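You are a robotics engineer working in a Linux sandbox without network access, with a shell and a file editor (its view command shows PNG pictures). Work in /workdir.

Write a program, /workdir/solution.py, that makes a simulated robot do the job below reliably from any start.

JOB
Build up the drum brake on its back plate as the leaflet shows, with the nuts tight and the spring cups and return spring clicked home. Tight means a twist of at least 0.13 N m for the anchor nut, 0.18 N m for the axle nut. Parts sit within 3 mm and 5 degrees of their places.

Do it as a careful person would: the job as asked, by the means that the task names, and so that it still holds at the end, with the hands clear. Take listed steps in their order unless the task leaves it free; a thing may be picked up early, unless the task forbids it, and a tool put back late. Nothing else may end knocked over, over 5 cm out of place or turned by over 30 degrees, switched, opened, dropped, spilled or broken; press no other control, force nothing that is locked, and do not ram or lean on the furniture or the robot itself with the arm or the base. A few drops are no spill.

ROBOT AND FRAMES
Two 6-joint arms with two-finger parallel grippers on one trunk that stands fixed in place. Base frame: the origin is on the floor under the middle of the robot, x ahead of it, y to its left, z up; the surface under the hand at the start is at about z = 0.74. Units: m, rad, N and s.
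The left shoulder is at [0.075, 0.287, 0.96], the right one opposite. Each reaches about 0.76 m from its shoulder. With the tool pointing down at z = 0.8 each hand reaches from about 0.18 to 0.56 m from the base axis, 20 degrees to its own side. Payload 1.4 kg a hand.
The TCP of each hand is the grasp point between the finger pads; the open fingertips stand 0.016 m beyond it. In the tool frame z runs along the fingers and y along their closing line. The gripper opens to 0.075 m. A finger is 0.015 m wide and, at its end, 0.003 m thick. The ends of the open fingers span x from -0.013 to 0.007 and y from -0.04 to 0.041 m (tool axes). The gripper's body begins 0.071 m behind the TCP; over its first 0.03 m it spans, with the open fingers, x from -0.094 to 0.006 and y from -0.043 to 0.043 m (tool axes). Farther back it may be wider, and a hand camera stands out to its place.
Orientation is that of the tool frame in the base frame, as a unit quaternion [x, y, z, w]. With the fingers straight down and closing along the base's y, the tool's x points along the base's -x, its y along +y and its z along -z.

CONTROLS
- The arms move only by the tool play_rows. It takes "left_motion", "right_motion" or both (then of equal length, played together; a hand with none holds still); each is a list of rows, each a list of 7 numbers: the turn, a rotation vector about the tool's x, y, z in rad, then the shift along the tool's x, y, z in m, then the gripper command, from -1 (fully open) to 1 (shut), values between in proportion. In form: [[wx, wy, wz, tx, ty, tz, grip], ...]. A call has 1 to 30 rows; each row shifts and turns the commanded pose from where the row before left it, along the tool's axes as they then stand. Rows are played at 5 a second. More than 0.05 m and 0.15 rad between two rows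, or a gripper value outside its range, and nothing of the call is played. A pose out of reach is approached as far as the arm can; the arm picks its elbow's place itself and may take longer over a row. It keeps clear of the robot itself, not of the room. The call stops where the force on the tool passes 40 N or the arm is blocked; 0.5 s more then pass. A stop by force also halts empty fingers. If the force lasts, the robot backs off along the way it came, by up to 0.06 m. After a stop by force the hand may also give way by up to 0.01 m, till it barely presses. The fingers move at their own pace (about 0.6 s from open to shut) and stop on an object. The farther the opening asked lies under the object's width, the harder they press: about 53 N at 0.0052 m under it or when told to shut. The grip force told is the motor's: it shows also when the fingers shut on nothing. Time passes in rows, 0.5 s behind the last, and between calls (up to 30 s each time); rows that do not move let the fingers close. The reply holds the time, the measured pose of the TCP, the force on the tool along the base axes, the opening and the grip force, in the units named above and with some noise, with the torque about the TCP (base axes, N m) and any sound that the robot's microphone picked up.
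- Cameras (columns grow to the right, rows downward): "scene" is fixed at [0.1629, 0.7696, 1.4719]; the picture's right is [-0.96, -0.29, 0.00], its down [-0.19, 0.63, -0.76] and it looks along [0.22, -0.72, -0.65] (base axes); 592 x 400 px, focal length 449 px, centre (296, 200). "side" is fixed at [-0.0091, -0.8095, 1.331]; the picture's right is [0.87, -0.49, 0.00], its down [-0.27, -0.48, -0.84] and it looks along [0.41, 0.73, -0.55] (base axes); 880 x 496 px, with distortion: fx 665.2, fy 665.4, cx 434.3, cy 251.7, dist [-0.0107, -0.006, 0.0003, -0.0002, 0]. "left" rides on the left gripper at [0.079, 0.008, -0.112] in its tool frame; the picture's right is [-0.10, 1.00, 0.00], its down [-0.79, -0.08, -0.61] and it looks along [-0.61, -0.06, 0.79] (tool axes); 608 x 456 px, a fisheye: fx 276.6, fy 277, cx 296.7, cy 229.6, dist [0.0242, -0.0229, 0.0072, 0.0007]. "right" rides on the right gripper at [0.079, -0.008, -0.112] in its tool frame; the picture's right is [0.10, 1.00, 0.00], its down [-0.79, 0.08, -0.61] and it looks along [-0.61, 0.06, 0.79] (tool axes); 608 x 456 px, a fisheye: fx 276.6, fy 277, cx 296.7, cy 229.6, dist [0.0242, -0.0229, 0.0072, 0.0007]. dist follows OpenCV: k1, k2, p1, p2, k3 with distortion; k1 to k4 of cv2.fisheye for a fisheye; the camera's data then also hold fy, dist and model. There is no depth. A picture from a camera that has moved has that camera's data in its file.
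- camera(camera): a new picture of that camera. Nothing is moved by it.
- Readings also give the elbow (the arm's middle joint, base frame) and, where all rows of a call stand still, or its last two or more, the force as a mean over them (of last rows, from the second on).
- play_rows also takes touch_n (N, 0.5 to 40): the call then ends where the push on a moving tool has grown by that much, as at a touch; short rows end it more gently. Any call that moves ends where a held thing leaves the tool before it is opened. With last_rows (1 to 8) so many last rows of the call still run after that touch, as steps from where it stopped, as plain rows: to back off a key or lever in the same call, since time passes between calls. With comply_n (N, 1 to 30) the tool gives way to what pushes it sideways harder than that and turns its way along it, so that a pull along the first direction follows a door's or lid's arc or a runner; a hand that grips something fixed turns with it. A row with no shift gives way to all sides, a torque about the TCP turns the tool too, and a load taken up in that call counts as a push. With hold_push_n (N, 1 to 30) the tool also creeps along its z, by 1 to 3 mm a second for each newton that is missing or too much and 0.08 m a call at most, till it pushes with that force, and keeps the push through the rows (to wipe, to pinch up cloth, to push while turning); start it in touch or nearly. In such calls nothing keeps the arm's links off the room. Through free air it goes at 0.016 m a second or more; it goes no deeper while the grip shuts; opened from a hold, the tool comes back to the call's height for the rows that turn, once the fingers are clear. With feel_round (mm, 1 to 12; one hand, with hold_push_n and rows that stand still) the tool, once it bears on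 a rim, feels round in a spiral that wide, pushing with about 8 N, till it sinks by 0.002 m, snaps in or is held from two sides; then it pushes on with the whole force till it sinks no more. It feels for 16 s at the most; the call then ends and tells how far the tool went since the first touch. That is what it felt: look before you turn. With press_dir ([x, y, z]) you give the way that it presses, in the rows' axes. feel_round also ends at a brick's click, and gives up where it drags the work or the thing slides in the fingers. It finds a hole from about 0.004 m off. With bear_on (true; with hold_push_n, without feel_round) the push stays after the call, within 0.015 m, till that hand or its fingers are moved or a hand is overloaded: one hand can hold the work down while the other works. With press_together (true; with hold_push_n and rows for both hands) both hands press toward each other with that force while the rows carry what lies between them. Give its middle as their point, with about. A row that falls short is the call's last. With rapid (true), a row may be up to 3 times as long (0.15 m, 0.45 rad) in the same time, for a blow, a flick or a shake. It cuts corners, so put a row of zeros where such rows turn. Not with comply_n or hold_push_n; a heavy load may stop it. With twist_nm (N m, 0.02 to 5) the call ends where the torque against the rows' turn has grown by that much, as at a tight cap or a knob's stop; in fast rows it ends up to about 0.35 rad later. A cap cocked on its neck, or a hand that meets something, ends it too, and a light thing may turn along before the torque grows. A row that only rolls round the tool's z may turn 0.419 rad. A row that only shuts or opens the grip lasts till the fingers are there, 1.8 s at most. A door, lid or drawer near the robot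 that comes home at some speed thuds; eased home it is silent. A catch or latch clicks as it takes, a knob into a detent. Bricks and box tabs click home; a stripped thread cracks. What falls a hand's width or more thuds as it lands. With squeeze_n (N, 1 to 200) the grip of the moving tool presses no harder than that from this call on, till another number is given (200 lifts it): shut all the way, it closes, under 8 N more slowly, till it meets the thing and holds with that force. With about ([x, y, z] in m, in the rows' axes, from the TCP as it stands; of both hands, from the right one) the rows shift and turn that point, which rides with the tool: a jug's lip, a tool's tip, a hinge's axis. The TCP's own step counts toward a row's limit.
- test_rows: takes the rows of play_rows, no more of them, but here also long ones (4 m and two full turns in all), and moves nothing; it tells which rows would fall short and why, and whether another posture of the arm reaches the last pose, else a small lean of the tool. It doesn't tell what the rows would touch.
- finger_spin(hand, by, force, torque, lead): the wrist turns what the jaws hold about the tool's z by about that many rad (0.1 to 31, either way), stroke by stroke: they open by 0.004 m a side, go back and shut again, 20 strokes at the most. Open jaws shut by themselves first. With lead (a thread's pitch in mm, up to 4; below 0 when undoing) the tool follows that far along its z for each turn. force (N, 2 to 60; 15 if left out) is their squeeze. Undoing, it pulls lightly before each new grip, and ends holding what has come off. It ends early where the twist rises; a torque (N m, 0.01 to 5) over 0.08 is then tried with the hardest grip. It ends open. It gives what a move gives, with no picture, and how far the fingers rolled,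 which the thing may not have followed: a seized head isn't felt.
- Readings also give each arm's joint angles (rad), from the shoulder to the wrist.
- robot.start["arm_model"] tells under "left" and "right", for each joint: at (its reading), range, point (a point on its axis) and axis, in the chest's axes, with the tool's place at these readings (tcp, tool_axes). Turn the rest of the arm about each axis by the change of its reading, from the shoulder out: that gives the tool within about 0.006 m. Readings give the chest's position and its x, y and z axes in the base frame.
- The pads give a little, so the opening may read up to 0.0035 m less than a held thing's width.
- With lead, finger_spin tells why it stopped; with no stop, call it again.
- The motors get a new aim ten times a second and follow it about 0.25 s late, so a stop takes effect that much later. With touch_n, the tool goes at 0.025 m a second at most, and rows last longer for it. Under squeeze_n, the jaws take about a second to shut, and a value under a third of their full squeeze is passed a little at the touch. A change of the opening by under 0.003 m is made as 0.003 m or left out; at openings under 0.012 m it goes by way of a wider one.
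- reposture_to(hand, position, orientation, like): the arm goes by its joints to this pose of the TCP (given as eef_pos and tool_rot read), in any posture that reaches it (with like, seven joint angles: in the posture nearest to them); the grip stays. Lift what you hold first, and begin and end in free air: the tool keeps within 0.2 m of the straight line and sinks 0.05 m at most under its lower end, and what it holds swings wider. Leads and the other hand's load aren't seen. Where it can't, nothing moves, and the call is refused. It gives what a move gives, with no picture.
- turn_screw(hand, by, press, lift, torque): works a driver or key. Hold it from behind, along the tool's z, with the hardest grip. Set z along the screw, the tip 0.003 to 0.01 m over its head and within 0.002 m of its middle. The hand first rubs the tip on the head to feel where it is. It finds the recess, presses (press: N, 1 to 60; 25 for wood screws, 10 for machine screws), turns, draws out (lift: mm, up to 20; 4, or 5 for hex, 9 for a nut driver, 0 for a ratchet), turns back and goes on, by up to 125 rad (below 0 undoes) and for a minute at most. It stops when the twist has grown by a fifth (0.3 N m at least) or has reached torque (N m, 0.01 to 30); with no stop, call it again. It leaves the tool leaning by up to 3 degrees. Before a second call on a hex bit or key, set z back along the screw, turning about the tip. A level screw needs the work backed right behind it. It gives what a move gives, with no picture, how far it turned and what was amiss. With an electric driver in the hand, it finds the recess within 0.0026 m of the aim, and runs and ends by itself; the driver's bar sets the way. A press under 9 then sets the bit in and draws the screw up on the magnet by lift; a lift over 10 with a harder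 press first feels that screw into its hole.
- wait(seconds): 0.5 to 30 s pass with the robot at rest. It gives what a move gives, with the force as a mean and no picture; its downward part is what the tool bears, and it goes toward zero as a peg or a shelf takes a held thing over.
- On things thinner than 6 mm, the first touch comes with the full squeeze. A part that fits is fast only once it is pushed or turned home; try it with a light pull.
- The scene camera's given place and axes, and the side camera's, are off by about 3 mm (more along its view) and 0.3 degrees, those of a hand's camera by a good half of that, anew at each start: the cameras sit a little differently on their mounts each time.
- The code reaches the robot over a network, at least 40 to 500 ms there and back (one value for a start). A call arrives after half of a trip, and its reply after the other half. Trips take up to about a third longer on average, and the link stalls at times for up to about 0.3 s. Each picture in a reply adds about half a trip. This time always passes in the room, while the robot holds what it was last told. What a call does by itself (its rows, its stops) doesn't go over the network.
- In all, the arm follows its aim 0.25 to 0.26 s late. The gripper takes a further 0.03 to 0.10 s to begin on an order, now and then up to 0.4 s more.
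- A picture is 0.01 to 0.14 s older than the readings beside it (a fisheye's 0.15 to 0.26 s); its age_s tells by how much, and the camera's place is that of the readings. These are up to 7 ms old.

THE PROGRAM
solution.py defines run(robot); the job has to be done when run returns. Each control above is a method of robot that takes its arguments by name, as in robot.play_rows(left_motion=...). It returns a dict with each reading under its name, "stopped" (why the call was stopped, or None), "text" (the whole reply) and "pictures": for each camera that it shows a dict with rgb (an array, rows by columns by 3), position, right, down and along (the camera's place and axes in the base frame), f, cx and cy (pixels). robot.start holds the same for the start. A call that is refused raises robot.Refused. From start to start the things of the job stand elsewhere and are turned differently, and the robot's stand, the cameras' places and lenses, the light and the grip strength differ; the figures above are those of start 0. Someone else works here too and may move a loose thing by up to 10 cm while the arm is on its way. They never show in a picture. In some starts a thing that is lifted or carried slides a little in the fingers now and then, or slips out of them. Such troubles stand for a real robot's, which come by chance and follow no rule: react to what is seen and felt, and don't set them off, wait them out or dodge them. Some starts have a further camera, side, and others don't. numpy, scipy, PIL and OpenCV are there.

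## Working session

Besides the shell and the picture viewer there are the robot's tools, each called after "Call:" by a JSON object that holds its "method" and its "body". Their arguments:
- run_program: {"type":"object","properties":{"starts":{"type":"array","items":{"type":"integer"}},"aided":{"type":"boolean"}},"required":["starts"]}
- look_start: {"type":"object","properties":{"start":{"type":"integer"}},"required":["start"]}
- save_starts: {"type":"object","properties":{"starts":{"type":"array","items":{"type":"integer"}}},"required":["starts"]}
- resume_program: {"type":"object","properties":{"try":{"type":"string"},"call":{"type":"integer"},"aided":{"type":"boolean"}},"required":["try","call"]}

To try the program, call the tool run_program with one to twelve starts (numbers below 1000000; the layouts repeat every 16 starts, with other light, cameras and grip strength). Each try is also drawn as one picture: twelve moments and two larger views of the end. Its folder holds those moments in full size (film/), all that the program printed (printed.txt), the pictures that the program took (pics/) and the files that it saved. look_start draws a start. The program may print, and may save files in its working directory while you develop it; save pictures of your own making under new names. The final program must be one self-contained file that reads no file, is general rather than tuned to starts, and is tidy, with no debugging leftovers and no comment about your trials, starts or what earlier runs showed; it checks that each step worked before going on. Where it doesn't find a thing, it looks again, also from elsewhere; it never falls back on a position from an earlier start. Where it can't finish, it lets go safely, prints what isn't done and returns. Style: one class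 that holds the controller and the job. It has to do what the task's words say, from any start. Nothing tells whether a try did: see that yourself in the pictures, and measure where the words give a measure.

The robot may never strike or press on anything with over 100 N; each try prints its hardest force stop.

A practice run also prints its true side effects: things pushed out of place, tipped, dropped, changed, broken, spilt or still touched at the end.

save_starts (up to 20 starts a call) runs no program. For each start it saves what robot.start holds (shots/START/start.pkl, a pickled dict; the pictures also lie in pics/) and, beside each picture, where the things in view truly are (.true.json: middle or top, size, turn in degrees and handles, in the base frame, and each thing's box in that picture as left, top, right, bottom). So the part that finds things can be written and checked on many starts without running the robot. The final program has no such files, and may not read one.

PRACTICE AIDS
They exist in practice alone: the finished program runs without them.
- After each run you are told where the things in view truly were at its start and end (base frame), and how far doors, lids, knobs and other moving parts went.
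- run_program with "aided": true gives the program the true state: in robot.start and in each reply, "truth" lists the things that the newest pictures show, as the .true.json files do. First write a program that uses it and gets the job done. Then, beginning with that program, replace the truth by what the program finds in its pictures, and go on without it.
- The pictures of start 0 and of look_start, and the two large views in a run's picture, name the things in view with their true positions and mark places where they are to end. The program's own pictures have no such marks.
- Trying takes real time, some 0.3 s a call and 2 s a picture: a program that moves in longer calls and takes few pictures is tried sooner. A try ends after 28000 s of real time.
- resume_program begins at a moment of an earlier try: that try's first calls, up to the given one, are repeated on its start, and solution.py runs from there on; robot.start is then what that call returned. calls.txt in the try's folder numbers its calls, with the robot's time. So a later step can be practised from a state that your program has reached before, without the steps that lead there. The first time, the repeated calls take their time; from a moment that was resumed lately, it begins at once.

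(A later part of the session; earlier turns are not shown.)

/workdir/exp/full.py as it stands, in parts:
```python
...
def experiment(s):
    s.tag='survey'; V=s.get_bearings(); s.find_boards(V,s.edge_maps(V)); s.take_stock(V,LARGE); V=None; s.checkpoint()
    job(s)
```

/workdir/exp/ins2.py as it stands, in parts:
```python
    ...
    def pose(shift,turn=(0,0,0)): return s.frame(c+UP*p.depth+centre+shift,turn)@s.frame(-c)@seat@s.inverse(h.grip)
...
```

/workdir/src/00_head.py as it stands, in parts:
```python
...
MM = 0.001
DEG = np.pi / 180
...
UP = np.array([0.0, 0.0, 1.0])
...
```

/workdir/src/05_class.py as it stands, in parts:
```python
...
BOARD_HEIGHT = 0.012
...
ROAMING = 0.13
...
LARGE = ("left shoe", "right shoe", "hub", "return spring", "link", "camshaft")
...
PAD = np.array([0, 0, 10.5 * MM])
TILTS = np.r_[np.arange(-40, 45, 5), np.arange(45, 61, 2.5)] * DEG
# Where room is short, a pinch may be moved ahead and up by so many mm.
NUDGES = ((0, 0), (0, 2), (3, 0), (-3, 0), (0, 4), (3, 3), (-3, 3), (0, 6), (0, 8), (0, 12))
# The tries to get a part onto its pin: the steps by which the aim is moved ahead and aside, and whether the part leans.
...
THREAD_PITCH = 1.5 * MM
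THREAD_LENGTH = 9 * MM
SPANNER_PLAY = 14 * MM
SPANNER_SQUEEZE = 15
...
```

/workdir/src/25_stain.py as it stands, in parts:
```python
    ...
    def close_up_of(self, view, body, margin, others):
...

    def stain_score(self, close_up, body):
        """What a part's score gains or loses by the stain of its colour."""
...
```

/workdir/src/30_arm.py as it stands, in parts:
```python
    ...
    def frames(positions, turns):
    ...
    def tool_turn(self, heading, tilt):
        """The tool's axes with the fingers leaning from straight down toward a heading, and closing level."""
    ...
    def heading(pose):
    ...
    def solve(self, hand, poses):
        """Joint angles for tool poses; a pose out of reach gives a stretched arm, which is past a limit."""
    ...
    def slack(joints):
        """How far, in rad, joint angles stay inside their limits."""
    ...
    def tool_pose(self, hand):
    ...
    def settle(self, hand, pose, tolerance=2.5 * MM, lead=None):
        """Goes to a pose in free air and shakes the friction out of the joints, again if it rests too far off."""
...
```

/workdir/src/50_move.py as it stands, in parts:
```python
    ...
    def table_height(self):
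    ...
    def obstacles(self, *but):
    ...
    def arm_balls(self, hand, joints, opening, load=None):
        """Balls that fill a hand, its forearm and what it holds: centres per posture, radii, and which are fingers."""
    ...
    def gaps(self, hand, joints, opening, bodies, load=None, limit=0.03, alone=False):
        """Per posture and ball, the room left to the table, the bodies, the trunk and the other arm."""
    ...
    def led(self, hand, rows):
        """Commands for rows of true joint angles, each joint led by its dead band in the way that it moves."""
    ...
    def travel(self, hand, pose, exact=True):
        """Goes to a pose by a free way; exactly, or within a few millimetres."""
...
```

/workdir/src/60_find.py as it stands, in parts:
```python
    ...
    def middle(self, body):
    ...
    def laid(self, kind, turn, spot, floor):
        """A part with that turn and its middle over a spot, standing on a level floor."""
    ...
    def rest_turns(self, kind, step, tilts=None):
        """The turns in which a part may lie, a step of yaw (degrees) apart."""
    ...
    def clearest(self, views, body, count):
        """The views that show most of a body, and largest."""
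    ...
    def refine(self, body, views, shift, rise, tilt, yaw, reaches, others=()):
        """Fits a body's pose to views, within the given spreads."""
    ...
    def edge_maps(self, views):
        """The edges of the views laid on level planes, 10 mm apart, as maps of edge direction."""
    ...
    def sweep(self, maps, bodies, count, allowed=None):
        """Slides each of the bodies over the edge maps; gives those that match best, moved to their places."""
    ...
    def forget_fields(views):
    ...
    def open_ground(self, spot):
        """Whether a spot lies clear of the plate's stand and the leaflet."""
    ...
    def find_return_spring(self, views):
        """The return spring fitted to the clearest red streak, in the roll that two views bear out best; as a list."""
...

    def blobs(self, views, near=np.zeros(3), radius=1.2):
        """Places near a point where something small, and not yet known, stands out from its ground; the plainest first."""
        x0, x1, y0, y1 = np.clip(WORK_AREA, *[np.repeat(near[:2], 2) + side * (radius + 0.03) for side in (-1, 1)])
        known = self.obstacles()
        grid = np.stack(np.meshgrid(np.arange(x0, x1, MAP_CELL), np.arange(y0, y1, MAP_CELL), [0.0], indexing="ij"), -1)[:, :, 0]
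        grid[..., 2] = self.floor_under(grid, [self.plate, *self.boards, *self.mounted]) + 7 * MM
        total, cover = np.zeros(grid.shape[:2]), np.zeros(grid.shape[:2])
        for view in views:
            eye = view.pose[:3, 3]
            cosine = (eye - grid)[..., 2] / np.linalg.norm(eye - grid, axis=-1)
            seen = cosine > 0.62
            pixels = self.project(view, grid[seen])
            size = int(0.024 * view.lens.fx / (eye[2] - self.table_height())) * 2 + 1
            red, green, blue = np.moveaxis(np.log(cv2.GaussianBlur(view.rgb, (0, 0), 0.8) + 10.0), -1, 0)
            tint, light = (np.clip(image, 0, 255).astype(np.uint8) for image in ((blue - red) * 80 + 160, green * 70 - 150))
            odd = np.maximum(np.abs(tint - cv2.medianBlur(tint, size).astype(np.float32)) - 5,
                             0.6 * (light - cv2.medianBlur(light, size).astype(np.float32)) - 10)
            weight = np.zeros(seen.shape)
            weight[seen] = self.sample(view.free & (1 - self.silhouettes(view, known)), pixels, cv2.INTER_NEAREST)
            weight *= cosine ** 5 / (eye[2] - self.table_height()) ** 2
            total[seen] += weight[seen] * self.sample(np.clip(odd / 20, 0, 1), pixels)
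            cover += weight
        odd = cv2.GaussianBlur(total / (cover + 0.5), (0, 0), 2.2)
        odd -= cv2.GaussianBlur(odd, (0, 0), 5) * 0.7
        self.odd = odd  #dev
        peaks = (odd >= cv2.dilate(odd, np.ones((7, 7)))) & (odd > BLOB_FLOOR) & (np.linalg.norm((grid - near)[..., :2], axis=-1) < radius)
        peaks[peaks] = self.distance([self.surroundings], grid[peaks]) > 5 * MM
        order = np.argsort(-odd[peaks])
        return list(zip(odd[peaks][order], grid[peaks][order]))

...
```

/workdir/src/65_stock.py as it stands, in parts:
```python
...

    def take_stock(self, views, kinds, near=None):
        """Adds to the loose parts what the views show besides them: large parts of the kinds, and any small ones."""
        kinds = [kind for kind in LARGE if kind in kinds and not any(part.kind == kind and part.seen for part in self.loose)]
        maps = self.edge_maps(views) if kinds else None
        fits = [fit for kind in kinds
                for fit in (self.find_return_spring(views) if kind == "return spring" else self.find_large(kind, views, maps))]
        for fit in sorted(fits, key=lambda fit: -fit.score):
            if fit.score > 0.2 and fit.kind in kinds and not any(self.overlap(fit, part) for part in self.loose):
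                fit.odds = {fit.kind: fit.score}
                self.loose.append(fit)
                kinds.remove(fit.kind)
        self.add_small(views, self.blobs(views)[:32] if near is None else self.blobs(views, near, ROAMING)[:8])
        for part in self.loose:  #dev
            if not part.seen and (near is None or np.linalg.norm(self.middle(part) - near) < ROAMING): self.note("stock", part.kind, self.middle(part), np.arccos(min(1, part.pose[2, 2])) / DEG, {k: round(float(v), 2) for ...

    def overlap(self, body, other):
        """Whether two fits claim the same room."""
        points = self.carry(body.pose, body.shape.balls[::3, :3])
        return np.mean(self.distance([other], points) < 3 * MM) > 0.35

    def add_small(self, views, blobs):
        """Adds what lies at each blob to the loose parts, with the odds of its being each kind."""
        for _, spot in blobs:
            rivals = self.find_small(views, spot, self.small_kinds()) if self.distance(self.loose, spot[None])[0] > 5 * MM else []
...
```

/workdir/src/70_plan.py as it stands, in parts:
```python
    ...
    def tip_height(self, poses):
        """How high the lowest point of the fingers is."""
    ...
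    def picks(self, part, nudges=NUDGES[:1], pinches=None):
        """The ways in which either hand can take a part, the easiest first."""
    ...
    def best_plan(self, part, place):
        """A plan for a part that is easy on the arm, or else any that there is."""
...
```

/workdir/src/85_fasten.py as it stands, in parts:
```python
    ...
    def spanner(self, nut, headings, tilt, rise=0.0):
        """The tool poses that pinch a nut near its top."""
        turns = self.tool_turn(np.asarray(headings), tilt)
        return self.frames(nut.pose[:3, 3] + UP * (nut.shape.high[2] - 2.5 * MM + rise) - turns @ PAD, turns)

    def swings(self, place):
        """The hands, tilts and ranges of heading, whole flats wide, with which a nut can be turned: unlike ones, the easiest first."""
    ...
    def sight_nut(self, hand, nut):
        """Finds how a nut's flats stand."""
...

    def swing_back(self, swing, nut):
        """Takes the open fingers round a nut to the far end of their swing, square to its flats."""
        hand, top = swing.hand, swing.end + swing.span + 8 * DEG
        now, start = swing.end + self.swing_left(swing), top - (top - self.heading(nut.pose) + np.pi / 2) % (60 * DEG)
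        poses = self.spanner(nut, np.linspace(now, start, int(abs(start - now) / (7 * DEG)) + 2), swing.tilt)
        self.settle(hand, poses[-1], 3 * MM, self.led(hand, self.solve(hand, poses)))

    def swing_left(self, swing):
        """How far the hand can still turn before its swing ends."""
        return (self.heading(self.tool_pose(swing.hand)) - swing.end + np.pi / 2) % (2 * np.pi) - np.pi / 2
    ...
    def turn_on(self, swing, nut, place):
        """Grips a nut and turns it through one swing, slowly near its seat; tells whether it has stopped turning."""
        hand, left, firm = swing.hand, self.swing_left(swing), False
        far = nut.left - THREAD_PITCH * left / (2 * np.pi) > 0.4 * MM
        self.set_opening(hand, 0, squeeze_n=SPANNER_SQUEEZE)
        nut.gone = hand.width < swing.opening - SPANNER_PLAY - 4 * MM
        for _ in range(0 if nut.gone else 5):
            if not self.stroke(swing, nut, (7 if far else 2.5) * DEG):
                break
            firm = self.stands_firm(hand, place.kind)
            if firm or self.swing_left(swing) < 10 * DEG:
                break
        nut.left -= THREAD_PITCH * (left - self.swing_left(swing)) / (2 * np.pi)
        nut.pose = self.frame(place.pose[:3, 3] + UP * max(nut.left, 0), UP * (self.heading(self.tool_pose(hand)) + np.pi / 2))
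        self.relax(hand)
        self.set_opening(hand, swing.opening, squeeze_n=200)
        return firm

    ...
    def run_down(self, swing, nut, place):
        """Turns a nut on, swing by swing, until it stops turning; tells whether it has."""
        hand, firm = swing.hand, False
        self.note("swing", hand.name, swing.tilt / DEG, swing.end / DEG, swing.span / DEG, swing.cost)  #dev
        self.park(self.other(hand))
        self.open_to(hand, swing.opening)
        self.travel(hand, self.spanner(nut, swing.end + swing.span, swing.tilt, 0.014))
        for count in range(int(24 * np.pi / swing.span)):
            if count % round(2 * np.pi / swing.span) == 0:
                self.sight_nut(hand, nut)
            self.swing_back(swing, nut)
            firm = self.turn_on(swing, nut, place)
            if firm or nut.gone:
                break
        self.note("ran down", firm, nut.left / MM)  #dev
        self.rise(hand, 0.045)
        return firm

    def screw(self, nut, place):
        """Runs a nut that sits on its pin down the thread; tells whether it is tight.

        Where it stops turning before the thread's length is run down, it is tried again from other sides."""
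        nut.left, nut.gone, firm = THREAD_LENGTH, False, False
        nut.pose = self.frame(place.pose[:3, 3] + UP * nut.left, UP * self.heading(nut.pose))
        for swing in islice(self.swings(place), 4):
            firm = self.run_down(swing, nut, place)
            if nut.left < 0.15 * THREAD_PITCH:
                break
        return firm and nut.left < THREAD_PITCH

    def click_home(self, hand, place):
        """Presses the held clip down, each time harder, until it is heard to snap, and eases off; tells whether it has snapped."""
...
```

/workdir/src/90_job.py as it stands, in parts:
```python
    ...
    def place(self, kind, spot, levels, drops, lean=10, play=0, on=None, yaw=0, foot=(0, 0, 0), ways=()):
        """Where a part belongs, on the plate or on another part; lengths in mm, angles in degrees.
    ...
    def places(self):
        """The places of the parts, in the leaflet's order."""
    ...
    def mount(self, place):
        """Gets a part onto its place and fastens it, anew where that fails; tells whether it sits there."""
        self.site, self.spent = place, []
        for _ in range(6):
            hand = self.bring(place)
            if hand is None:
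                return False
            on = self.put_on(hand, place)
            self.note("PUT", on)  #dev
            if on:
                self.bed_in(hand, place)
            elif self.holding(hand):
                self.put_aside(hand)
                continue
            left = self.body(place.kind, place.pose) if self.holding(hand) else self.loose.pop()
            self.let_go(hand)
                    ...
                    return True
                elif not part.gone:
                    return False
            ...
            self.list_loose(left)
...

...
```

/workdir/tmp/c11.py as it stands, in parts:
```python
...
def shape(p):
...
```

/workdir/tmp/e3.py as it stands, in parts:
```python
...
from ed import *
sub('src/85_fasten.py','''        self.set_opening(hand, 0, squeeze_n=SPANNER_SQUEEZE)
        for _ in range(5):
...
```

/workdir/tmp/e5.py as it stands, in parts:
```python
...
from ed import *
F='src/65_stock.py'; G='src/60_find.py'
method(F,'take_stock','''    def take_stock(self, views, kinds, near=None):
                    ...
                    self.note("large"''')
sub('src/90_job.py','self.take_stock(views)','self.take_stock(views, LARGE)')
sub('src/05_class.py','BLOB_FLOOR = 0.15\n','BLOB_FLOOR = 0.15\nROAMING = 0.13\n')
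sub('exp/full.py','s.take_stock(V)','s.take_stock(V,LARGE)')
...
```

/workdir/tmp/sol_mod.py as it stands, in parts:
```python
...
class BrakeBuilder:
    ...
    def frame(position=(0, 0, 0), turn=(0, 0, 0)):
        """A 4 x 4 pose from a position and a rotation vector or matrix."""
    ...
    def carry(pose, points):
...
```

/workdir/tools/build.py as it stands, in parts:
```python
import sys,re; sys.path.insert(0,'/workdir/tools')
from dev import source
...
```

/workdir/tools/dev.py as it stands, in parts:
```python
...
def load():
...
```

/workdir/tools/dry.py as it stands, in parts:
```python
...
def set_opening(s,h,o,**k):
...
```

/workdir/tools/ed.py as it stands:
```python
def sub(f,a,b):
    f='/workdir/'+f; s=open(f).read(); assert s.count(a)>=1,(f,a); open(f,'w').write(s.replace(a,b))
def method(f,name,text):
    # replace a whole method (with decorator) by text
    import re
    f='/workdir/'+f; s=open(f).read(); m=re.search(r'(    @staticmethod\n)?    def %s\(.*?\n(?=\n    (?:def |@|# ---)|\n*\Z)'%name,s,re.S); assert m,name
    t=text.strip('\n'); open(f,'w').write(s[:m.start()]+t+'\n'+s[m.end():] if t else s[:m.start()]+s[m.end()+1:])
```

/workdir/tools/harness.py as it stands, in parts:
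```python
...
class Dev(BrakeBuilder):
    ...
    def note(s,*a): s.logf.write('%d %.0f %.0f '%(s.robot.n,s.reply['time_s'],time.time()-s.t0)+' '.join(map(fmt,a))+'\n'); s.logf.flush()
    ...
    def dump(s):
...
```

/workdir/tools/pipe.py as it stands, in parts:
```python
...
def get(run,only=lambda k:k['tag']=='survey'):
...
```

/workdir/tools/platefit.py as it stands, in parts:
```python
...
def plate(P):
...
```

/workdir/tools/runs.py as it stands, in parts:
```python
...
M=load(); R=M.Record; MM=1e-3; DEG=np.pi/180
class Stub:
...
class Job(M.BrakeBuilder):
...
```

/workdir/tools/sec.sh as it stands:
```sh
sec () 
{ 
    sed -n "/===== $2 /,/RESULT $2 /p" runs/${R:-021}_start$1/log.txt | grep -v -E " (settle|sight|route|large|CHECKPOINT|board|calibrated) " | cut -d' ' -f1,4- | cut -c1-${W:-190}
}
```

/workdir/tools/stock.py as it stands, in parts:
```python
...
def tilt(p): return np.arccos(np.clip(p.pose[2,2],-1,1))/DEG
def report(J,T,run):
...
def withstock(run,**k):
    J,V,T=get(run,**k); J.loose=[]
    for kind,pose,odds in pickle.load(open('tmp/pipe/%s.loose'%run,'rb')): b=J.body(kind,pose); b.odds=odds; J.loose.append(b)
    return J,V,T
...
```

View /workdir/tmp/m.png

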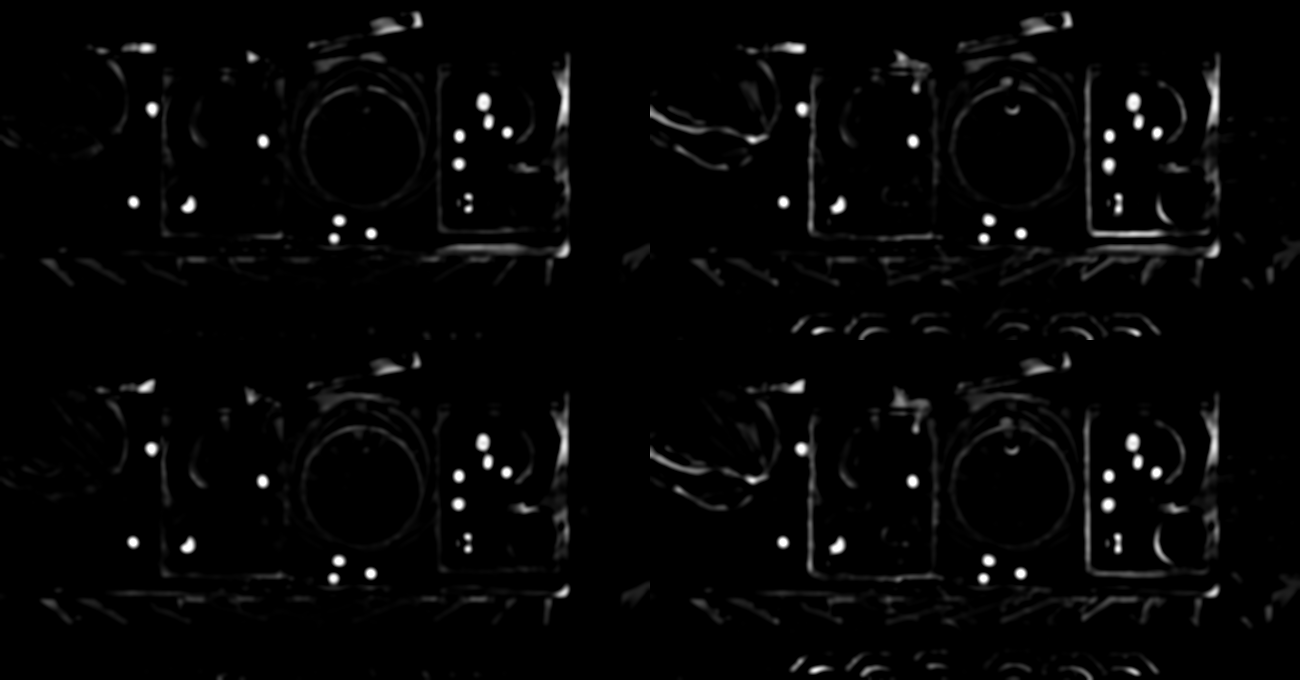

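```bash
cd /workdir; cat > tmp/e1.py <<'E'
import sys; sys.path.insert(0,'/workdir/tools')
from ed import *
f='src/60_find.py'
method(f,'find_large','''
    def fit_large(self, bodies, views):
        """The bodies that the views show, fitted from rough places."""
        fits = []
        for body in bodies:
            chosen = self.clearest(views, body, 4)
            if chosen:
                for reaches in ((7, 5, 3), (3, 2, 1.2, 0.8)):
                    self.refine(body, chosen, 8 * MM, 10 * MM, 0.08, 0.08, reaches, self.obstacles())
                body.score += np.mean([self.stain_score(self.close_up_of(view, body, 0, self.obstacles()), body) for view in chosen[:2]])
                fits.append(body)
                self.note("large", body.kind, self.middle(body), body.score)  #dev
            self.forget_fields([view for view in views if not any(view is other for other in chosen)])
        return fits

    def find_large(self, kind, views, maps):
        """Fits of a large part at the likeliest places for it."""
        fits = []
        for floor in {"link": (1.2,), "camshaft": (0, 1)}.get(kind, (0.7,)):
            trials = [self.laid(kind, turn, np.zeros(2), self.table_height() + floor * BOARD_HEIGHT) for turn in self.rest_turns(kind, 5)]
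            fits += self.fit_large(self.sweep(maps, trials, 5, self.open_ground), views)
        return fits

    def find_standing(self, kind, views, spots):
        """Fits of a part that stands on its end at one of the spots."""
        return self.fit_large([self.laid(kind, turn, spot, spot[2] - 7 * MM) for _, spot in spots if self.open_ground(spot)
                               for turn in self.rest_turns(kind, 45, (0,))], views)
''')
sub(f,'''    def blobs(self, views, near=np.zeros(3), radius=1.2):
        """Places near a point where something small, and not yet known, stands out from its ground; the plainest first."""
''','''    def blobs(self, views, near=None, radius=ROAMING, shade=1):
        """Places, anywhere or near a point, where something small and not yet known stands out from its ground; the plainest first.

        It does so by its tint, or by being lighter (shade 1) or darker (shade -1)."""
        near, radius = (np.zeros(3), 1.2) if near is None else (near, radius)
''')
sub(f,"0.6 * (light - cv2.medianBlur","0.6 * shade * (light - cv2.medianBlur")
f='src/65_stock.py'
method(f,'take_stock','''
    def take_stock(self, views, kinds, near=None):
        """Adds to the loose parts what the views show besides them: large parts of the kinds, and any small ones."""
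        kinds = [kind for kind in LARGE if kind in kinds and not any(part.kind == kind and part.seen for part in self.loose)]
        maps, count = self.edge_maps(views) if kinds else None, 32 if near is None else 8
        self.add_large([fit for kind in kinds for fit in (
            self.find_return_spring(views) if kind == "return spring" else self.find_large(kind, views, maps))])
        self.add_small(views, self.blobs(views, near)[:count])
        if "camshaft" in kinds and not any(part.kind == "camshaft" and part.score > 0.2 for part in self.loose):
            self.add_large(self.find_standing("camshaft", views, self.blobs(views, near, shade=-1)[:count]))
        self.forget_fields(views)
        for part in self.loose:  #dev
            if not part.seen and (near is None or np.linalg.norm(self.middle(part) - near) < ROAMING): self.note("stock", part.kind, self.middle(part), np.arccos(min(1, part.pose[2, 2])) / DEG, {k: round(float(v), 2) for k, v in part.odds.items()})  #dev

    def add_large(self, fits):
        """Adds the best good fit of each kind to the loose parts."""
        added = set()
        for fit in sorted(fits, key=lambda fit: -fit.score):
            if fit.score > 0.2 and fit.kind not in added and not any(self.overlap(fit, part) for part in self.loose):
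                fit.odds = {fit.kind: fit.score}
                self.loose.append(fit)
                added.add(fit.kind)
''')
f='src/85_fasten.py'
sub(f,'''        """The tool poses that pinch a nut near its top."""
        turns = self.tool_turn(np.asarray(headings), tilt)
        return self.frames(nut.pose[:3, 3] + UP * (nut.shape.high[2] - 2.5 * MM + rise) - turns @ PAD, turns)''','''        """The tool poses that pinch a nut near its top."""
        turns = self.tool_turn(np.asarray(headings), tilt)
        return self.frames(nut.pose[:3, 3] + UP * (nut.shape.high[2] - 2.5 * MM + rise) - turns @ PAD, turns)''')
method(f,'swing_back','''
    def swing_back(self, swing, nut):
        """Takes the open fingers round over a nut to the far end of their swing, and down beside its flats."""
        hand, top = swing.hand, swing.end + swing.span + 8 * DEG
        now, start = swing.end + self.swing_left(swing), top - (top - self.heading(nut.pose) + np.pi / 2) % (60 * DEG)
        headings = np.r_[now, np.linspace(now, start, int(abs(start - now) / (7 * DEG)) + 2), start]
        poses = [*self.spanner(nut, headings, swing.tilt, 6 * MM), *(self.spanner(nut, start, swing.tilt, rise) for rise in (3 * MM, 0))]
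        self.settle(hand, poses[-1], 3 * MM, self.led(hand, self.solve(hand, np.array(poses))))
''')
sub(f,'''        hand, left, firm = swing.hand, self.swing_left(swing), False
        far = nut.left - THREAD_PITCH * left / (2 * np.pi) > 0.4 * MM
        self.set_opening(hand, 0, squeeze_n=SPANNER_SQUEEZE)
        nut.gone = hand.width < swing.opening - SPANNER_PLAY - 4 * MM
        for _ in range(0 if nut.gone else 5):
''','''        hand, left, firm = swing.hand, self.swing_left(swing), False
        far, flats = nut.left - THREAD_PITCH * left / (2 * np.pi) > 0.4 * MM, swing.opening - SPANNER_PLAY
        self.set_opening(hand, 0, squeeze_n=SPANNER_SQUEEZE)
        self.note("spanner", hand.width / MM, (self.carry(self.tool_pose(hand), PAD) - nut.pose[:3, 3]) / MM)  #dev
        nut.misses = 0 if flats - 4 * MM < hand.width < 1.16 * flats + 1.5 * MM else nut.misses + 1
        for _ in range(0 if nut.misses else 5):
''')
sub(f,'''        nut.left -= THREAD_PITCH * (left - self.swing_left(swing)) / (2 * np.pi)
        nut.pose = self.frame(place.pose[:3, 3] + UP * max(nut.left, 0), UP * (self.heading(self.tool_pose(hand)) + np.pi / 2))
''','''        if not nut.misses:
            nut.left -= THREAD_PITCH * (left - self.swing_left(swing)) / (2 * np.pi)
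            nut.pose = self.frame(place.pose[:3, 3] + UP * max(nut.left, 0), UP * (self.heading(self.tool_pose(hand)) + np.pi / 2))
''')
sub(f,'''        self.travel(hand, self.spanner(nut, swing.end + swing.span, swing.tilt, 0.014))
        for count in range(int(24 * np.pi / swing.span)):
            if count % round(2 * np.pi / swing.span) == 0:
                self.sight_nut(hand, nut)
            self.swing_back(swing, nut)
            firm = self.turn_on(swing, nut, place)
            if firm or nut.gone:
                break
''','''        for count in range(int(24 * np.pi / swing.span)):
            if count == 0 or nut.misses:
                self.travel(hand, self.spanner(nut, swing.end + swing.span, swing.tilt, 0.014))
            if count % round(2 * np.pi / swing.span) == 0 or nut.misses:
                self.sight_nut(hand, nut)
            self.swing_back(swing, nut)
            firm = self.turn_on(swing, nut, place)
            if firm or nut.misses in (2, 4):
                break
''')
method(f,'screw','''
    def screw(self, nut, place):
        """Runs a nut that sits on its pin down the thread; tells whether it is tight.

        Where it stops turning before the thread's length is run down, or the fingers miss it, it is tried again from other sides."""
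        nut.left, nut.misses, firm = THREAD_LENGTH, 0, False
        nut.pose = self.frame(place.pose[:3, 3] + UP * nut.left, UP * self.heading(nut.pose))
        for count, swing in enumerate(islice(self.swings(place), 6)):
            firm = self.run_down(swing, nut, place)
            if firm and nut.left < (0.15 + 0.15 * count) * THREAD_PITCH or nut.misses > 3:
                break
        return firm and nut.left < THREAD_PITCH
''')
sub('src/90_job.py',"elif not part.gone:","elif part.misses < 4:")
E
python tmp/e1.py; grep -n "blobs(\|find_large(\|\.gone" src/* tools/*.py exp/full.py| cut -c1-170; cat exp/full.py; ls exp; cat tools/build.py
```

```text
src/60_find.py:147:    def find_large(self, kind, views, maps):
src/60_find.py:232:    def blobs(self, views, near=None, radius=ROAMING, shade=1):
src/65_stock.py:13:            self.find_return_spring(views) if kind == "return spring" else self.find_large(kind, views, maps))])
src/65_stock.py:14:        self.add_small(views, self.blobs(views, near)[:count])
src/65_stock.py:16:            self.add_large(self.find_standing("camshaft", views, self.blobs(views, near, shade=-1)[:count]))
src/65_stock.py:84:            near = [(np.linalg.norm(spot - point) * 10 - odd, spot) for odd, spot in self.blobs(views, point, 0.035)]
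def audit(s):
    T=s.things() or []
    for i,p in enumerate(s.places()):
        s.note('FINAL',i,p.kind); s.tr(s.middle(s.body(p.kind,p.pose)),.012)
def job(s,first=0):
    for i,p in enumerate(s.places()):
        if i<first: continue
        s.note('=====',i,p.kind); t=s.reply['time_s']; ok=s.mount(p); ok and p.kind in ROUND_THE_CAM and s.note('SQUARE',s.square_cam()); s.note('RESULT',i,p.kind,ok,s.reply['time_s']-t); s.checkpoint(); s.dump()
        if not ok: print('failed',i,p.kind)
        if not ok and i in (0,1,3,4,16): break
        if s.reply['time_s']>4200: print('too long'); break
    s.clear_hands()
    for h in s.hands:
        if s.approach(h,s.body('hub',s.plate.pose),1): s.locate(h); audit(s); s.park(h); break
def experiment(s):
    s.tag='survey'; V=s.get_bearings(); s.find_boards(V,s.edge_maps(V)); s.take_stock(V,LARGE); V=None; s.checkpoint()
    job(s)
full.py
ident.py
ins.py
ins2.py
peck.py
probe.py
seq1.py
seq2.py
stiff.py
survey.py
survey2.py
import sys,re; sys.path.insert(0,'/workdir/tools')
from dev import source
s=source()
if len(sys.argv)>1: s+=open('/workdir/tools/harness.py').read()+open(sys.argv[1]).read()
else: s=''.join(l for l in s.splitlines(True) if not l.rstrip().endswith('#dev'))
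compile(s,'solution.py','exec'); open('/workdir/solution.py','w').write(s); print(len(s.splitlines()),'lines')
```

```bash
cd /workdir; export OMP_NUM_THREADS=1 OPENBLAS_NUM_THREADS=1; cat > tmp/e2.py <<'E'
import sys; sys.path.insert(0,'/workdir/tools')
from ed import *
f='src/85_fasten.py'
sub(f,"if firm or nut.misses in (2, 4):","if firm or nut.misses and nut.misses % 2 == 0:")
sub(f,"* THREAD_PITCH or nut.misses > 3:","* THREAD_PITCH or nut.misses > 3 and nut.left > THREAD_LENGTH / 2:")
E
python tmp/e2.py; cat tools/harness.py | head -70; cat > tmp/k4.py <<'E'
import sys; sys.path.insert(0,'/workdir/tools')
from stock import *
for run in sys.argv[1:]:
    J,V,T=get(run); t=time.time(); J.take_stock(V,M.LARGE); report(J,T,run); print(time.time()-t)
    pickle.dump([(b.kind,b.pose,b.odds) for b in J.loose],open('tmp/pipe/%s.loose'%run,'wb'))
    cam=[p for p in J.loose if p.kind=='camshaft']; print([(J.middle(p),p.score) for p in cam])
    P=list(J.places()); J.loose=[p for p in J.loose if 'shoe' not in p.kind and 'bush' not in p.kind]; J.mounted=[J.body(p.kind,p.pose) for p in P[:5]]; J.site=P[5]
    pick,stage=J.best_plan(cam[0],P[5]); print(pick and (pick.hand.name,pick.strain,J.tilt(pick.pose)/DEG,pick.width),stage)
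E
python tmp/k4.py 021_start90 & python tmp/k4.py 016_start26; wait
```

```text
# ---------------------------------------------------------------- development harness
import pickle, time, os, sys, traceback
cv2.setNumThreads(1)
def fmt(a):
    if isinstance(a,(float,np.floating)): return '%.3g'%a if abs(a)<100 else '%.0f'%a
    if isinstance(a,np.ndarray): return '['+' '.join('%.4g'%round(x,4) if np.abs(a).max()<1 and a.size!=6 else '%.2f'%x for x in a.ravel())+']'
    return str(a)
class Proxy:
    def __init__(s,r,job,first=0): s.r=r; s.n=first; s.job=job; s.start=r.start; s.Refused=r.Refused; s.truth=r.start.get('truth'); s.txt=open('replies.txt','w')
    def __getattr__(s,k):
        def f(**kw):
            out=getattr(s.r,k)(**kw); s.n+=1; s.truth=out.get('truth') or s.truth
            if k!='camera':
                s.txt.write('#%d %s %s\n%s\n'%(s.n,k,{a:(len(b) if isinstance(b,list) and len(b)!=3 else b) for a,b in kw.items()},'\n'.join(l for l in out['text'].split('\n') if not l.startswith(('left_','right_','chest','truth'))))); s.txt.flush()
            return out
        return f
class Dev(BrakeBuilder):
    def __init__(s,robot):
        s.logf=open('log.txt','w'); s.t0=time.time(); s.kept=[]; BrakeBuilder.__init__(s,Proxy(robot,s))
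    def note(s,*a): s.logf.write('%d %.0f %.0f '%(s.robot.n,s.reply['time_s'],time.time()-s.t0)+' '.join(map(fmt,a))+'\n'); s.logf.flush()
    def keep(s,v):
        v.n=s.robot.n; h=v.hand
        s.kept.append(dict(n=v.n,hand=h.name,joints=v.joints,lag=v.lag,width=v.width,pose=v.pose.copy(),tag=getattr(s,'tag',None),held=h.held and h.held.kind,grip=h.grip,grasp=h.grasp,local=h.local,truth=s.robot.truth,mounted=[(b.kind,b.pose.copy()) for b in s.mounted],loose=[(b.kind,b.pose.copy(),b.seen) for b in s.loose]))
    def dump(s):
        pickle.dump(dict(kept=s.kept,boards=[(b.kind,b.pose) for b in s.boards],plate=s.plate.pose,hands={h.name:(h.model,h.mount) for h in s.hands},sightings=[{**vars(x),'hand':x.hand.name} for x in s.sightings]),open('state.pkl','wb'))
    def checkpoint(s,**extra):
        for p in s.loose+s.mounted+[h.held for h in s.hands if h.held]: p.__dict__.pop('views',None)
        class P(pickle.Pickler):
            def persistent_id(_,o): return next((k for k,v in s.shapes.items() if v is o),None) if isinstance(o,Record) else None
        P(open('ck%d.pkl'%s.robot.n,'wb')).dump(({k:v for k,v in vars(s).items() if k not in('robot','shapes','logf','t0','kept','reply','odd')},extra)); s.note('CHECKPOINT',s.robot.n,getattr(s,'tag',''))
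    def restore(s,run,n):
        class U(pickle.Unpickler):
            def persistent_load(_,k): return s.shapes[k]
        d,extra=U(open('/workdir/runs/%s/ck%d.pkl'%(run,n),'rb')).load(); vars(s).update(d); s.robot.n=n; s.take_reply(s.robot.start); return extra
    def tr(s,point,r=.03):
        T=[t for t in (s.things() or []) if np.linalg.norm(np.array(t['centre'])-point)<r] if s.robot.truth else []
        for t in T: s.note('  TRUE',t['name'],(np.array(t['centre'])-point)/MM,t.get('tilt'),t.get('yaw'))
    def things(s):
        t=s.robot.truth; return t['things'] if isinstance(t,dict) else t
def run(robot):
    job=Dev(robot)
    try: experiment(job)
    except Exception: job.note(traceback.format_exc()); print(traceback.format_exc()[-150:])
    job.note('end',job.reply['time_s'],time.process_time()); job.dump()
def LAYOUT(s):
    import re
    m=re.search(r'start(\d+)',os.getcwd())
    if m: return int(m.group(1))%16
    d=[np.linalg.norm([np.subtract(pickle.load(open('/workdir/shots/%d/start.pkl'%i,'rb'))[k],s.robot.start[k]) for k in('left_eef_pos','right_eef_pos')]) for i in range(16)]
    return int(np.argmin(d))
start26 L10  || extra: return spring 0.48 (-0.19 0.18); anchor nut 0.73 (0.03 -0.29); axle nut 0.63 (0.09 -0.24)
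start90 L10  || extra: return spring 0.49 (-0.19 0.18); anchor nut 0.76 (0.03 -0.29); axle nut 0.68 (0.09 -0.24)
62.890164613723755
[(array([0.675, 0.116, 0.777]), np.float64(0.2814948746621585))]
('left', np.float64(0.1920656096430883), np.float64(45.0), 0.040799999999999996) [[ 0.09   0.996  0.     0.405]
 [-0.996  0.09  -0.001 -0.195]
 [-0.001  0.     1.     0.741]
 [ 0.     0.     0.     1.   ]]
63.8287239074707
[(array([0.675, 0.115, 0.778]), np.float64(0.3004790133964611))]
('left', np.float64(0.19221589327356325), np.float64(45.0), 0.040799999999999996) [[ 0.09   0.996 -0.     0.406]
 [-0.996  0.09   0.023 -0.196]
 [ 0.023 -0.002  1.     0.741]
 [ 0.     0.     0.     1.   ]]
```

```bash
cd /workdir; . tools/sec.sh; W=150 sec 93 7 | head -90
```

```text
513 ===== 7 roller
518 inspected roller [0.7479 0.3012 0.7472] 0 0.538 roller/0:0.54 cup/0:0.31 cup/0:0.31
518 plan roller None False
522 inspected anchor nut [0.4091 0.4484 0.7452] 1.21e-06 0.671 anchor nut/0:0.67 cup/180:0.45 cup/180:0.45
527 inspected anchor nut [0.586 -0.3199 0.7577] 0 0.785 anchor nut/0:0.78 cup/180:0.47 cup/180:0.46
531 inspected cup [0.3846 -0.0238 0.7453] 1.21e-06 0.536 cup/0:0.53 cup/180:0.42 cup/180:0.42
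536 inspected cup [0.6209 0.2283 0.7575] 0 0.569 cup/0:0.56 cup/180:0.40 anchor nut/0:0.37
541 inspected washer [0.4432 -0.2396 0.7646] 0 0.694 washer/0:0.69 cup/90:0.05 anchor nut/90:0.01
587 spring [1.65 -2.35 -17.23 -34.56 -22.73 -33.31 -23.86 -10.81 -2.13 -1.41 -5.47 -14.09 -9.81 -9.93 -1.76]
587 stock hub [0.4068 -0.3863 0.7809] 0.244 {'hub': 0.77}
587 stock link [0.473 0.192 0.763] 1.67 {'link': 0.59}
587 stock return spring [0.4162 0.2529 0.7665] 0.234 {'return spring': 0.52}
587 stock steady spring [0.5811 0.1745 0.7607] 1.21e-06 {'steady spring': 0.55}
587 stock steady spring [0.5814 -0.2254 0.7604] 0 {'steady spring': 0.56}
587 stock axle nut [0.6467 -0.1711 0.7527] 90 {'axle nut': 0.42}
633 spring [-0.41 -3.57 -12.24 -13.31 -13.47 -18.02 -9.08 -4.21 -1.60 -3.44 -8.41 -12.50 -21.18 -11.48 -3.31]
633 stock link [0.4721 0.1913 0.7626] 1.55 {'link': 0.71}
633 stock hub [0.4076 -0.3853 0.7809] 0.32 {'hub': 0.64}
633 stock return spring [0.4159 0.2565 0.7668] 1.26 {'return spring': 0.5}
633 stock steady spring [0.5805 -0.2258 0.76] 1.21e-06 {'steady spring': 0.56}
633 stock steady spring [0.5805 0.1752 0.7602] 0 {'steady spring': 0.56}
633 stock cup [0.619 0.227 0.7575] 0 {'roller': 0.32, 'cup': 0.61, 'anchor nut': 0.35}
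633 stock cup [0.3855 -0.0234 0.7456] 0 {'cup': 0.59, 'roller': 0.26, 'anchor nut': 0.33}
633 stock axle nut [0.6463 -0.1726 0.7535] 90 {'axle nut': 0.51}
633 stock washer [0.4451 -0.2395 0.7638] 2.09e-06 {'roller': 0.09, 'anchor nut': 0.02, 'cup': 0.15, 'washer': 0.68}
633 stock anchor nut [0.4068 0.446 0.7458] 1.71e-06 {'cup': 0.63, 'roller': 0.37, 'anchor nut': 0.82}
633 stock anchor nut [0.5859 -0.3207 0.7576] 1.21e-06 {'anchor nut': 0.69, 'cup': 0.41, 'roller': 0.23}
638 inspected cup [0.6205 0.2276 0.7575] 0 0.547 cup/0:0.55 anchor nut/0:0.37 anchor nut/0:0.37
642 inspected anchor nut [0.4085 0.4479 0.7451] 1.91e-06 0.685 anchor nut/0:0.69 cup/180:0.47 cup/180:0.46
647 inspected cup [0.3829 -0.0227 0.7454] 1.21e-06 0.578 cup/0:0.57 cup/180:0.48 anchor nut/0:0.34
651 inspected anchor nut [0.5855 -0.3193 0.7575] 0 0.78 anchor nut/0:0.77 cup/180:0.45 cup/180:0.45
655 inspected washer [0.4439 -0.2397 0.7644] 1.71e-06 0.68 washer/0:0.68 cup/90:0.01 cup/90:0.01
655 RESULT 7 roller False 349
```

```bash
cd /workdir; export OMP_NUM_THREADS=1 OPENBLAS_NUM_THREADS=1; ls -d runs/*start{13,29,45,61,77,93} 2>/dev/null; for r in runs/*start{45,61,77}; do [ -f $r/log.txt ] && grep -H -E "RESULT [67] |inspected roller \[0.7|plan roller" $r/log.txt | cut -c1-170; done; ls runs/021_start93/ck*; ls tmp/*.py | tr '\n' ' '; cat tmp/m2.py | head -20
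```

```text
runs/005_start13
runs/009_start13
runs/017_start45
runs/018_start61
runs/019_start61
runs/020_start77
runs/021_start93
runs/020_start77/log.txt:698 1983 3628 plan roller ('right', 0.68, 45) False
runs/020_start77/log.txt:732 2077 3781 RESULT 6 roller True 102
runs/020_start77/log.txt:741 2098 3808 inspected roller [0.7462 0.3001 0.749] 0 0.388 roller/0:0.39 cup/180:0.20 cup/0:0.20
runs/020_start77/log.txt:741 2098 3810 plan roller ('left', 3.2, 52) True
runs/020_start77/log.txt:762 2165 3889 plan roller ('right', 0.63, 40) False
runs/020_start77/log.txt:799 2261 4068 plan roller ('right', 0.71, 40) False
runs/020_start77/log.txt:838 2363 4252 plan roller ('right', 0.95, 48) False
runs/020_start77/log.txt:881 2478 4432 plan roller ('right', 0.97, 40) False
runs/020_start77/log.txt:923 2591 4635 plan roller ('right', 1.35, 60) False
runs/020_start77/log.txt:961 2694 4794 RESULT 7 roller False 617
runs/021_start93/ck1015.pkl
runs/021_start93/ck1051.pkl
runs/021_start93/ck1073.pkl
runs/021_start93/ck1101.pkl
runs/021_start93/ck1141.pkl
runs/021_start93/ck115.pkl
runs/021_start93/ck1192.pkl
runs/021_start93/ck1221.pkl
runs/021_start93/ck1405.pkl
runs/021_start93/ck192.pkl
runs/021_start93/ck232.pkl
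runs/021_start93/ck268.pkl
runs/021_start93/ck379.pkl
runs/021_start93/ck49.pkl
runs/021_start93/ck513.pkl
runs/021_start93/ck655.pkl
runs/021_start93/ck684.pkl
runs/021_start93/ck81.pkl
runs/021_start93/ck856.pkl
runs/021_start93/ck981.pkl
tmp/c1.py tmp/c10.py tmp/c11.py tmp/c2.py tmp/c3.py tmp/c4.py tmp/c5.py tmp/c6.py tmp/c7.py tmp/c8.py tmp/c9.py tmp/e1.py tmp/e2.py tmp/e3.py tmp/e4.py tmp/e5.py tmp/g1.py tmp/g2.py tmp/g3.py tmp/g4.py tmp/g5.py tmp/g6.py tmp/handview.py tmp/k1.py tmp/k2.py tmp/k3.py tmp/k4.py tmp/k5.py tmp/k6.py tmp/k7.py tmp/k8.py tmp/leaf.py tmp/m1.py tmp/m2.py tmp/m3.py tmp/n1.py tmp/n2.py tmp/p1.py tmp/p2.py tmp/p3.py tmp/r1.py tmp/r2.py tmp/s1.py tmp/sol_mod.py tmp/t1.py tmp/t10.py tmp/t11.py tmp/t12.py tmp/t13.py tmp/t14.py tmp/t15.py tmp/t16.py tmp/t17.py tmp/t18.py tmp/t19.py tmp/t2.py tmp/t20.py tmp/t21.py tmp/t22.py tmp/t23.py tmp/t24.py tmp/t25.py tmp/t3.py tmp/t30.py tmp/t31.py tmp/t32.py tmp/t33.py tmp/t34.py tmp/t35.py tmp/t4.py tmp/t40.py tmp/t41.py tmp/t5.py tmp/t50.py tmp/t51.py tmp/t52.py tmp/t53.py tmp/t54.py tmp/t55.py tmp/t56.py tmp/t57.py tmp/t58.py tmp/t59.py tmp/t6.py tmp/t60.py tmp/t61.py tmp/t62.py tmp/t63.py tmp/t64.py tmp/t65.py tmp/t7.py tmp/t70.py tmp/t71.py tmp/t8.py tmp/t9.py tmp/tt.py tmp/z.py import sys; sys.path.insert(0,'/workdir/tools')
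from plans import *
from itertools import islice
for s in (32,33,34,35,36,37,22,39,40,41,26,27,44,45,46,31):
    J=withtrue(s); out=[]; J.loose=[b for b in J.loose if b.kind=='hub']
    for p in J.places():
        if 'nut' in p.kind: out.append(' '.join('%s t%.0f s%.0f %.1f;'%(w.hand.name[0],w.tilt/DEG,w.span/DEG,w.cost) for w in islice(J.swings(p),3)))
        J.mounted.append(J.body(p.kind,p.pose))
        if p.kind=='hub': J.loose=[]
        if p.kind in('camshaft','return spring'):
            cam=[b for b in J.mounted if b.kind=='camshaft'][0]; P=J.picks(cam,M.NUDGES,M.CAM_PINCHES); out.append('cam %d %.1f'%(len(P),P[0].strain if P else 99))
    print('L%d'%(s%16),J.plate.pose[:2,3].round(2),' | '.join(out),flush=True)
```

```bash
cd /workdir; export OMP_NUM_THREADS=1 OPENBLAS_NUM_THREADS=1; cat > tools/ck.py <<'E'
# load a checkpoint offline: J=ck('021_start93',513)
import sys; sys.path.insert(0,'/workdir/tools')
from runs import *
def ck(run,n):
    J=Job(Stub())
    class U(pickle.Unpickler):
        def persistent_load(_,k): return J.shapes[k]
    d,extra=U(open('/workdir/runs/%s/ck%d.pkl'%(run,n),'rb')).load(); vars(J).update(d); return J
E
cat > tmp/q1.py <<'E'
import sys; sys.path.insert(0,'/workdir/tools')
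from ck import *
J=ck('021_start93',513); P=list(J.places())[7]; h=J.hands[0]
print(J.plate.pose[:3,3],h.name,h.base[:3,3],[b.pose[:3,3] for b in J.boards],J.table_height())
print([(p.kind,J.middle(p).round(3)) for p in J.loose])
J.loose=[p for p in J.loose if np.linalg.norm(J.middle(p)-[.746,.3,.747])>.02]
for x in (.744,.746,.7479):
    part=J.laid('roller',np.eye(3),np.array([x,.3012]),J.table_height()); J.loose.append(part); J.spent=[]
    K=J.picks(part,M.NUDGES); print(x,len(K),[(round(k.strain,2),round(J.tilt(k.pose)/DEG),round(J.heading(k.pose)/DEG),(J.carry(k.pose,M.PAD)-J.middle(part)).round(4)) for k in K[:4]]); J.loose.pop()
for t in (45,47.5,50,52.5,55,57.5):
  for up in (0,3,6):
    R=J.tool_turn(0,t*DEG); pose=J.frame(part.pose[:3,3]+[0,0,(9+up)*MM]-R@M.PAD,R); q=J.solve(h,pose)
    room,f=J.gaps(h,q[None],.03,J.obstacles(),alone=True); c=J.arm_balls(h,q[None],.03)[0][0]; i=np.argmin(np.where(f,1,room[0]))
    print(t,up,'slack %.3f'%J.slack(q),'fing %.1f body %.1f'%(room[0,f].min()/MM,room[0,~f].min()/MM),c[i],'tip',((J.tip_height(pose[None])-J.table_height())/MM).round(1))
E
python tmp/q1.py
```

```text
[ 0.555 -0.025  0.791] left [0.045 0.304 0.952] [array([0.555, 0.254, 0.753]), array([ 0.555, -0.306,  0.753])] 0.7413997324319807
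[('hub', array([ 0.407, -0.386,  0.78 ])), ('link', array([0.472, 0.192, 0.764])), ('return spring', array([0.414, 0.253, 0.767])), ('cup', array([ 0.384, -0.024,  0.746])), ('cup', array([0.619, 0.227, 0.758])), ('steady spring', array([0.58 , 0.175, 0.761])), ('steady spring', array([ 0.581, -0.226,  0.76 ])), ('anchor nut', array([0.406, 0.446, 0.746])), ('anchor nut', array([ 0.586, -0.32 ,  0.758])), ('axle nut', array([ 0.647, -0.173,  0.752])), ('washer', array([ 0.445, -0.24 ,  0.765])), ('roller', array([0.745, 0.298, 0.748])), ('cup', array([0.668, 0.002, 0.796]))]
0.744 1 [(np.float64(2.88), 52, 0, array([-0.  ,  0.  ,  0.01]))]
0.746 1 [(np.float64(3.09), 52, 0, array([-0.  ,  0.  ,  0.01]))]
0.7479 1 [(np.float64(3.38), 52, 0, array([-0.  ,  0.  ,  0.01]))]
45 0 slack -0.220 fing -1.5 body 13.7 [0.579 0.301 0.773] tip [1.6]
45 3 slack -0.220 fing -0.5 body 16.6 [0.579 0.301 0.776] tip [4.6]
45 6 slack -0.220 fing 1.3 body 19.5 [0.578 0.301 0.779] tip [7.6]
47.5 0 slack -0.220 fing 1.7 body 7.5 [0.587 0.301 0.767] tip [1.6]
47.5 3 slack -0.220 fing 4.6 body 10.4 [0.587 0.301 0.77 ] tip [4.6]
47.5 6 slack -0.220 fing 7.4 body 13.3 [0.587 0.301 0.773] tip [7.6]
50 0 slack -0.220 fing 1.7 body 1.0 [0.595 0.301 0.76 ] tip [1.7]
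50 3 slack -0.220 fing 4.7 body 3.9 [0.595 0.301 0.763] tip [4.7]
50 6 slack -0.220 fing 7.7 body 6.9 [0.595 0.301 0.766] tip [7.7]
52.5 0 slack 0.067 fing 1.7 body -5.6 [0.597 0.301 0.754] tip [1.7]
52.5 3 slack 0.069 fing 4.7 body -2.6 [0.597 0.301 0.757] tip [4.7]
52.5 6 slack 0.071 fing 7.7 body 0.4 [0.597 0.301 0.76 ] tip [7.7]
55 0 slack 0.231 fing 1.7 body -12.3 [0.589 0.309 0.755] tip [1.7]
55 3 slack 0.233 fing 4.7 body -9.3 [0.589 0.309 0.758] tip [4.7]
55 6 slack 0.235 fing 7.7 body -6.3 [0.589 0.309 0.761] tip [7.7]
57.5 0 slack 0.343 fing 1.8 body -19.2 [0.589 0.309 0.748] tip [1.8]
57.5 3 slack 0.345 fing 4.8 body -16.2 [0.589 0.309 0.751] tip [4.8]
57.5 6 slack 0.348 fing 7.8 body -13.2 [0.589 0.309 0.754] tip [7.8]
```

```bash
cd /workdir; export OMP_NUM_THREADS=1 OPENBLAS_NUM_THREADS=1; cat > tmp/e3.py <<'E'
import sys; sys.path.insert(0,'/workdir/tools')
from ed import *
f='src/05_class.py'
sub(f,"TILTS = np.r_[np.arange(-40, 45, 5), np.arange(45, 61, 2.5)] * DEG","TILTS = np.r_[np.arange(-40, 45, 5), 45, np.arange(47.5, 54, 1.25), 55, 57.5, 60] * DEG")
sub(f,"(0, 6), (0, 8), (0, 12))","(0, 6), (-3, 6), (0, 8), (-4, 8), (0, 12))")
E
python tmp/e3.py; sed -i 's/for x in (.744,.746,.7479):/for x in (.744,.7479,.75,.752,.754):/; s/J.table_height()); J.loose.append/J.table_height()-.0012); J.loose.append/' tmp/q1.py; python tmp/q1.py | sed -n 3,7p
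```

```text
0.744 1 [(np.float64(2.63), 51, 0, array([-0.003,  0.   ,  0.009]))]
0.7479 1 [(np.float64(3.26), 51, 0, array([-0.003,  0.   ,  0.009]))]
0.75 0 []
0.752 0 []
0.754 0 []
```

```bash
cd /workdir; . tools/sec.sh; W=150 sec 87 14 | head -120
```

```text
1019 ===== 14 cup
1024 inspected cup [0.4459 -0.1851 0.7458] 0 0.47 cup/0:0.47 cup/180:0.40 cup/180:0.40
1024 plan cup None False
1028 inspected washer [0.3946 -0.2909 0.7645] 1.21e-06 0.736 washer/0:0.73 cup/90:0.00 cup/180:-0.01
1074 spring [2.16 -2.52 -14.02 -32.45 -22.72 -23.51 -19.75 -10.50 -1.41 -0.23 -5.61 -14.23 -10.80 -13.51 -1.97]
1074 stock hub [0.3949 -0.4162 0.7803] 0.379 {'hub': 0.72}
1074 stock return spring [0.3676 0.204 0.7665] 0.272 {'return spring': 0.52}
1074 stock axle nut [0.6993 -0.4403 0.7475] 0 {'axle nut': 0.68}
1074 stock cup [0.5448 0.0284 0.8022] 90 {'washer': -0.28, 'cup': 0.18, 'anchor nut': 0.17}
1074 stock anchor nut [0.5655 -0.1793 0.7997] 90 {'washer': -0.44, 'cup': 0.09, 'anchor nut': 0.12}
1074 stock cup [0.5303 0.0323 0.8071] 90 {'anchor nut': -0.11, 'cup': 0.1, 'washer': -0.08}
1074 stock cup [0.4206 -0.1478 0.8006] 90 {'washer': -0.33, 'anchor nut': 0.15, 'cup': 0.15}
1134 spring [0.33 -3.48 -11.84 -12.89 -13.74 -11.03 -5.71 -1.99 -2.28 -7.02 -12.45 -13.10 -23.58 -13.03 -3.03]
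1134 stock hub [0.3946 -0.4175 0.7801] 0.132 {'hub': 0.81}
1134 stock return spring [0.368 0.2068 0.7665] 0.385 {'return spring': 0.5}
1134 stock axle nut [0.695 -0.4439 0.7475] 0 {'axle nut': 0.61}
1134 stock washer [0.3961 -0.2911 0.763] 0 {'anchor nut': -0.08, 'cup': 0.15, 'washer': 0.77}
1134 stock cup [0.5833 -0.0462 0.8195] 90 {'cup': 0.08, 'anchor nut': -0.01, 'washer': -0.05}
1134 stock cup [0.6074 -0.034 0.8029] 90 {'washer': -0.29, 'cup': 0.14, 'anchor nut': 0.03}
1134 stock anchor nut [0.6179 -0.0948 0.801] 90 {'cup': 0.06, 'anchor nut': 0.09, 'washer': 0.04}
1134 stock cup [0.6141 -0.1132 0.7968] 180 {'cup': 0.08, 'washer': -0.08, 'anchor nut': 0.07}
1134 stock cup [0.5183 0.0231 0.8206] 90 {'washer': -0.14, 'anchor nut': 0.15, 'cup': 0.16}
1156 inspected washer [0.3946 -0.2908 0.7644] 0 0.735 washer/0:0.73 cup/0:0.03 cup/90:0.02
1156 RESULT 14 cup False 332
```

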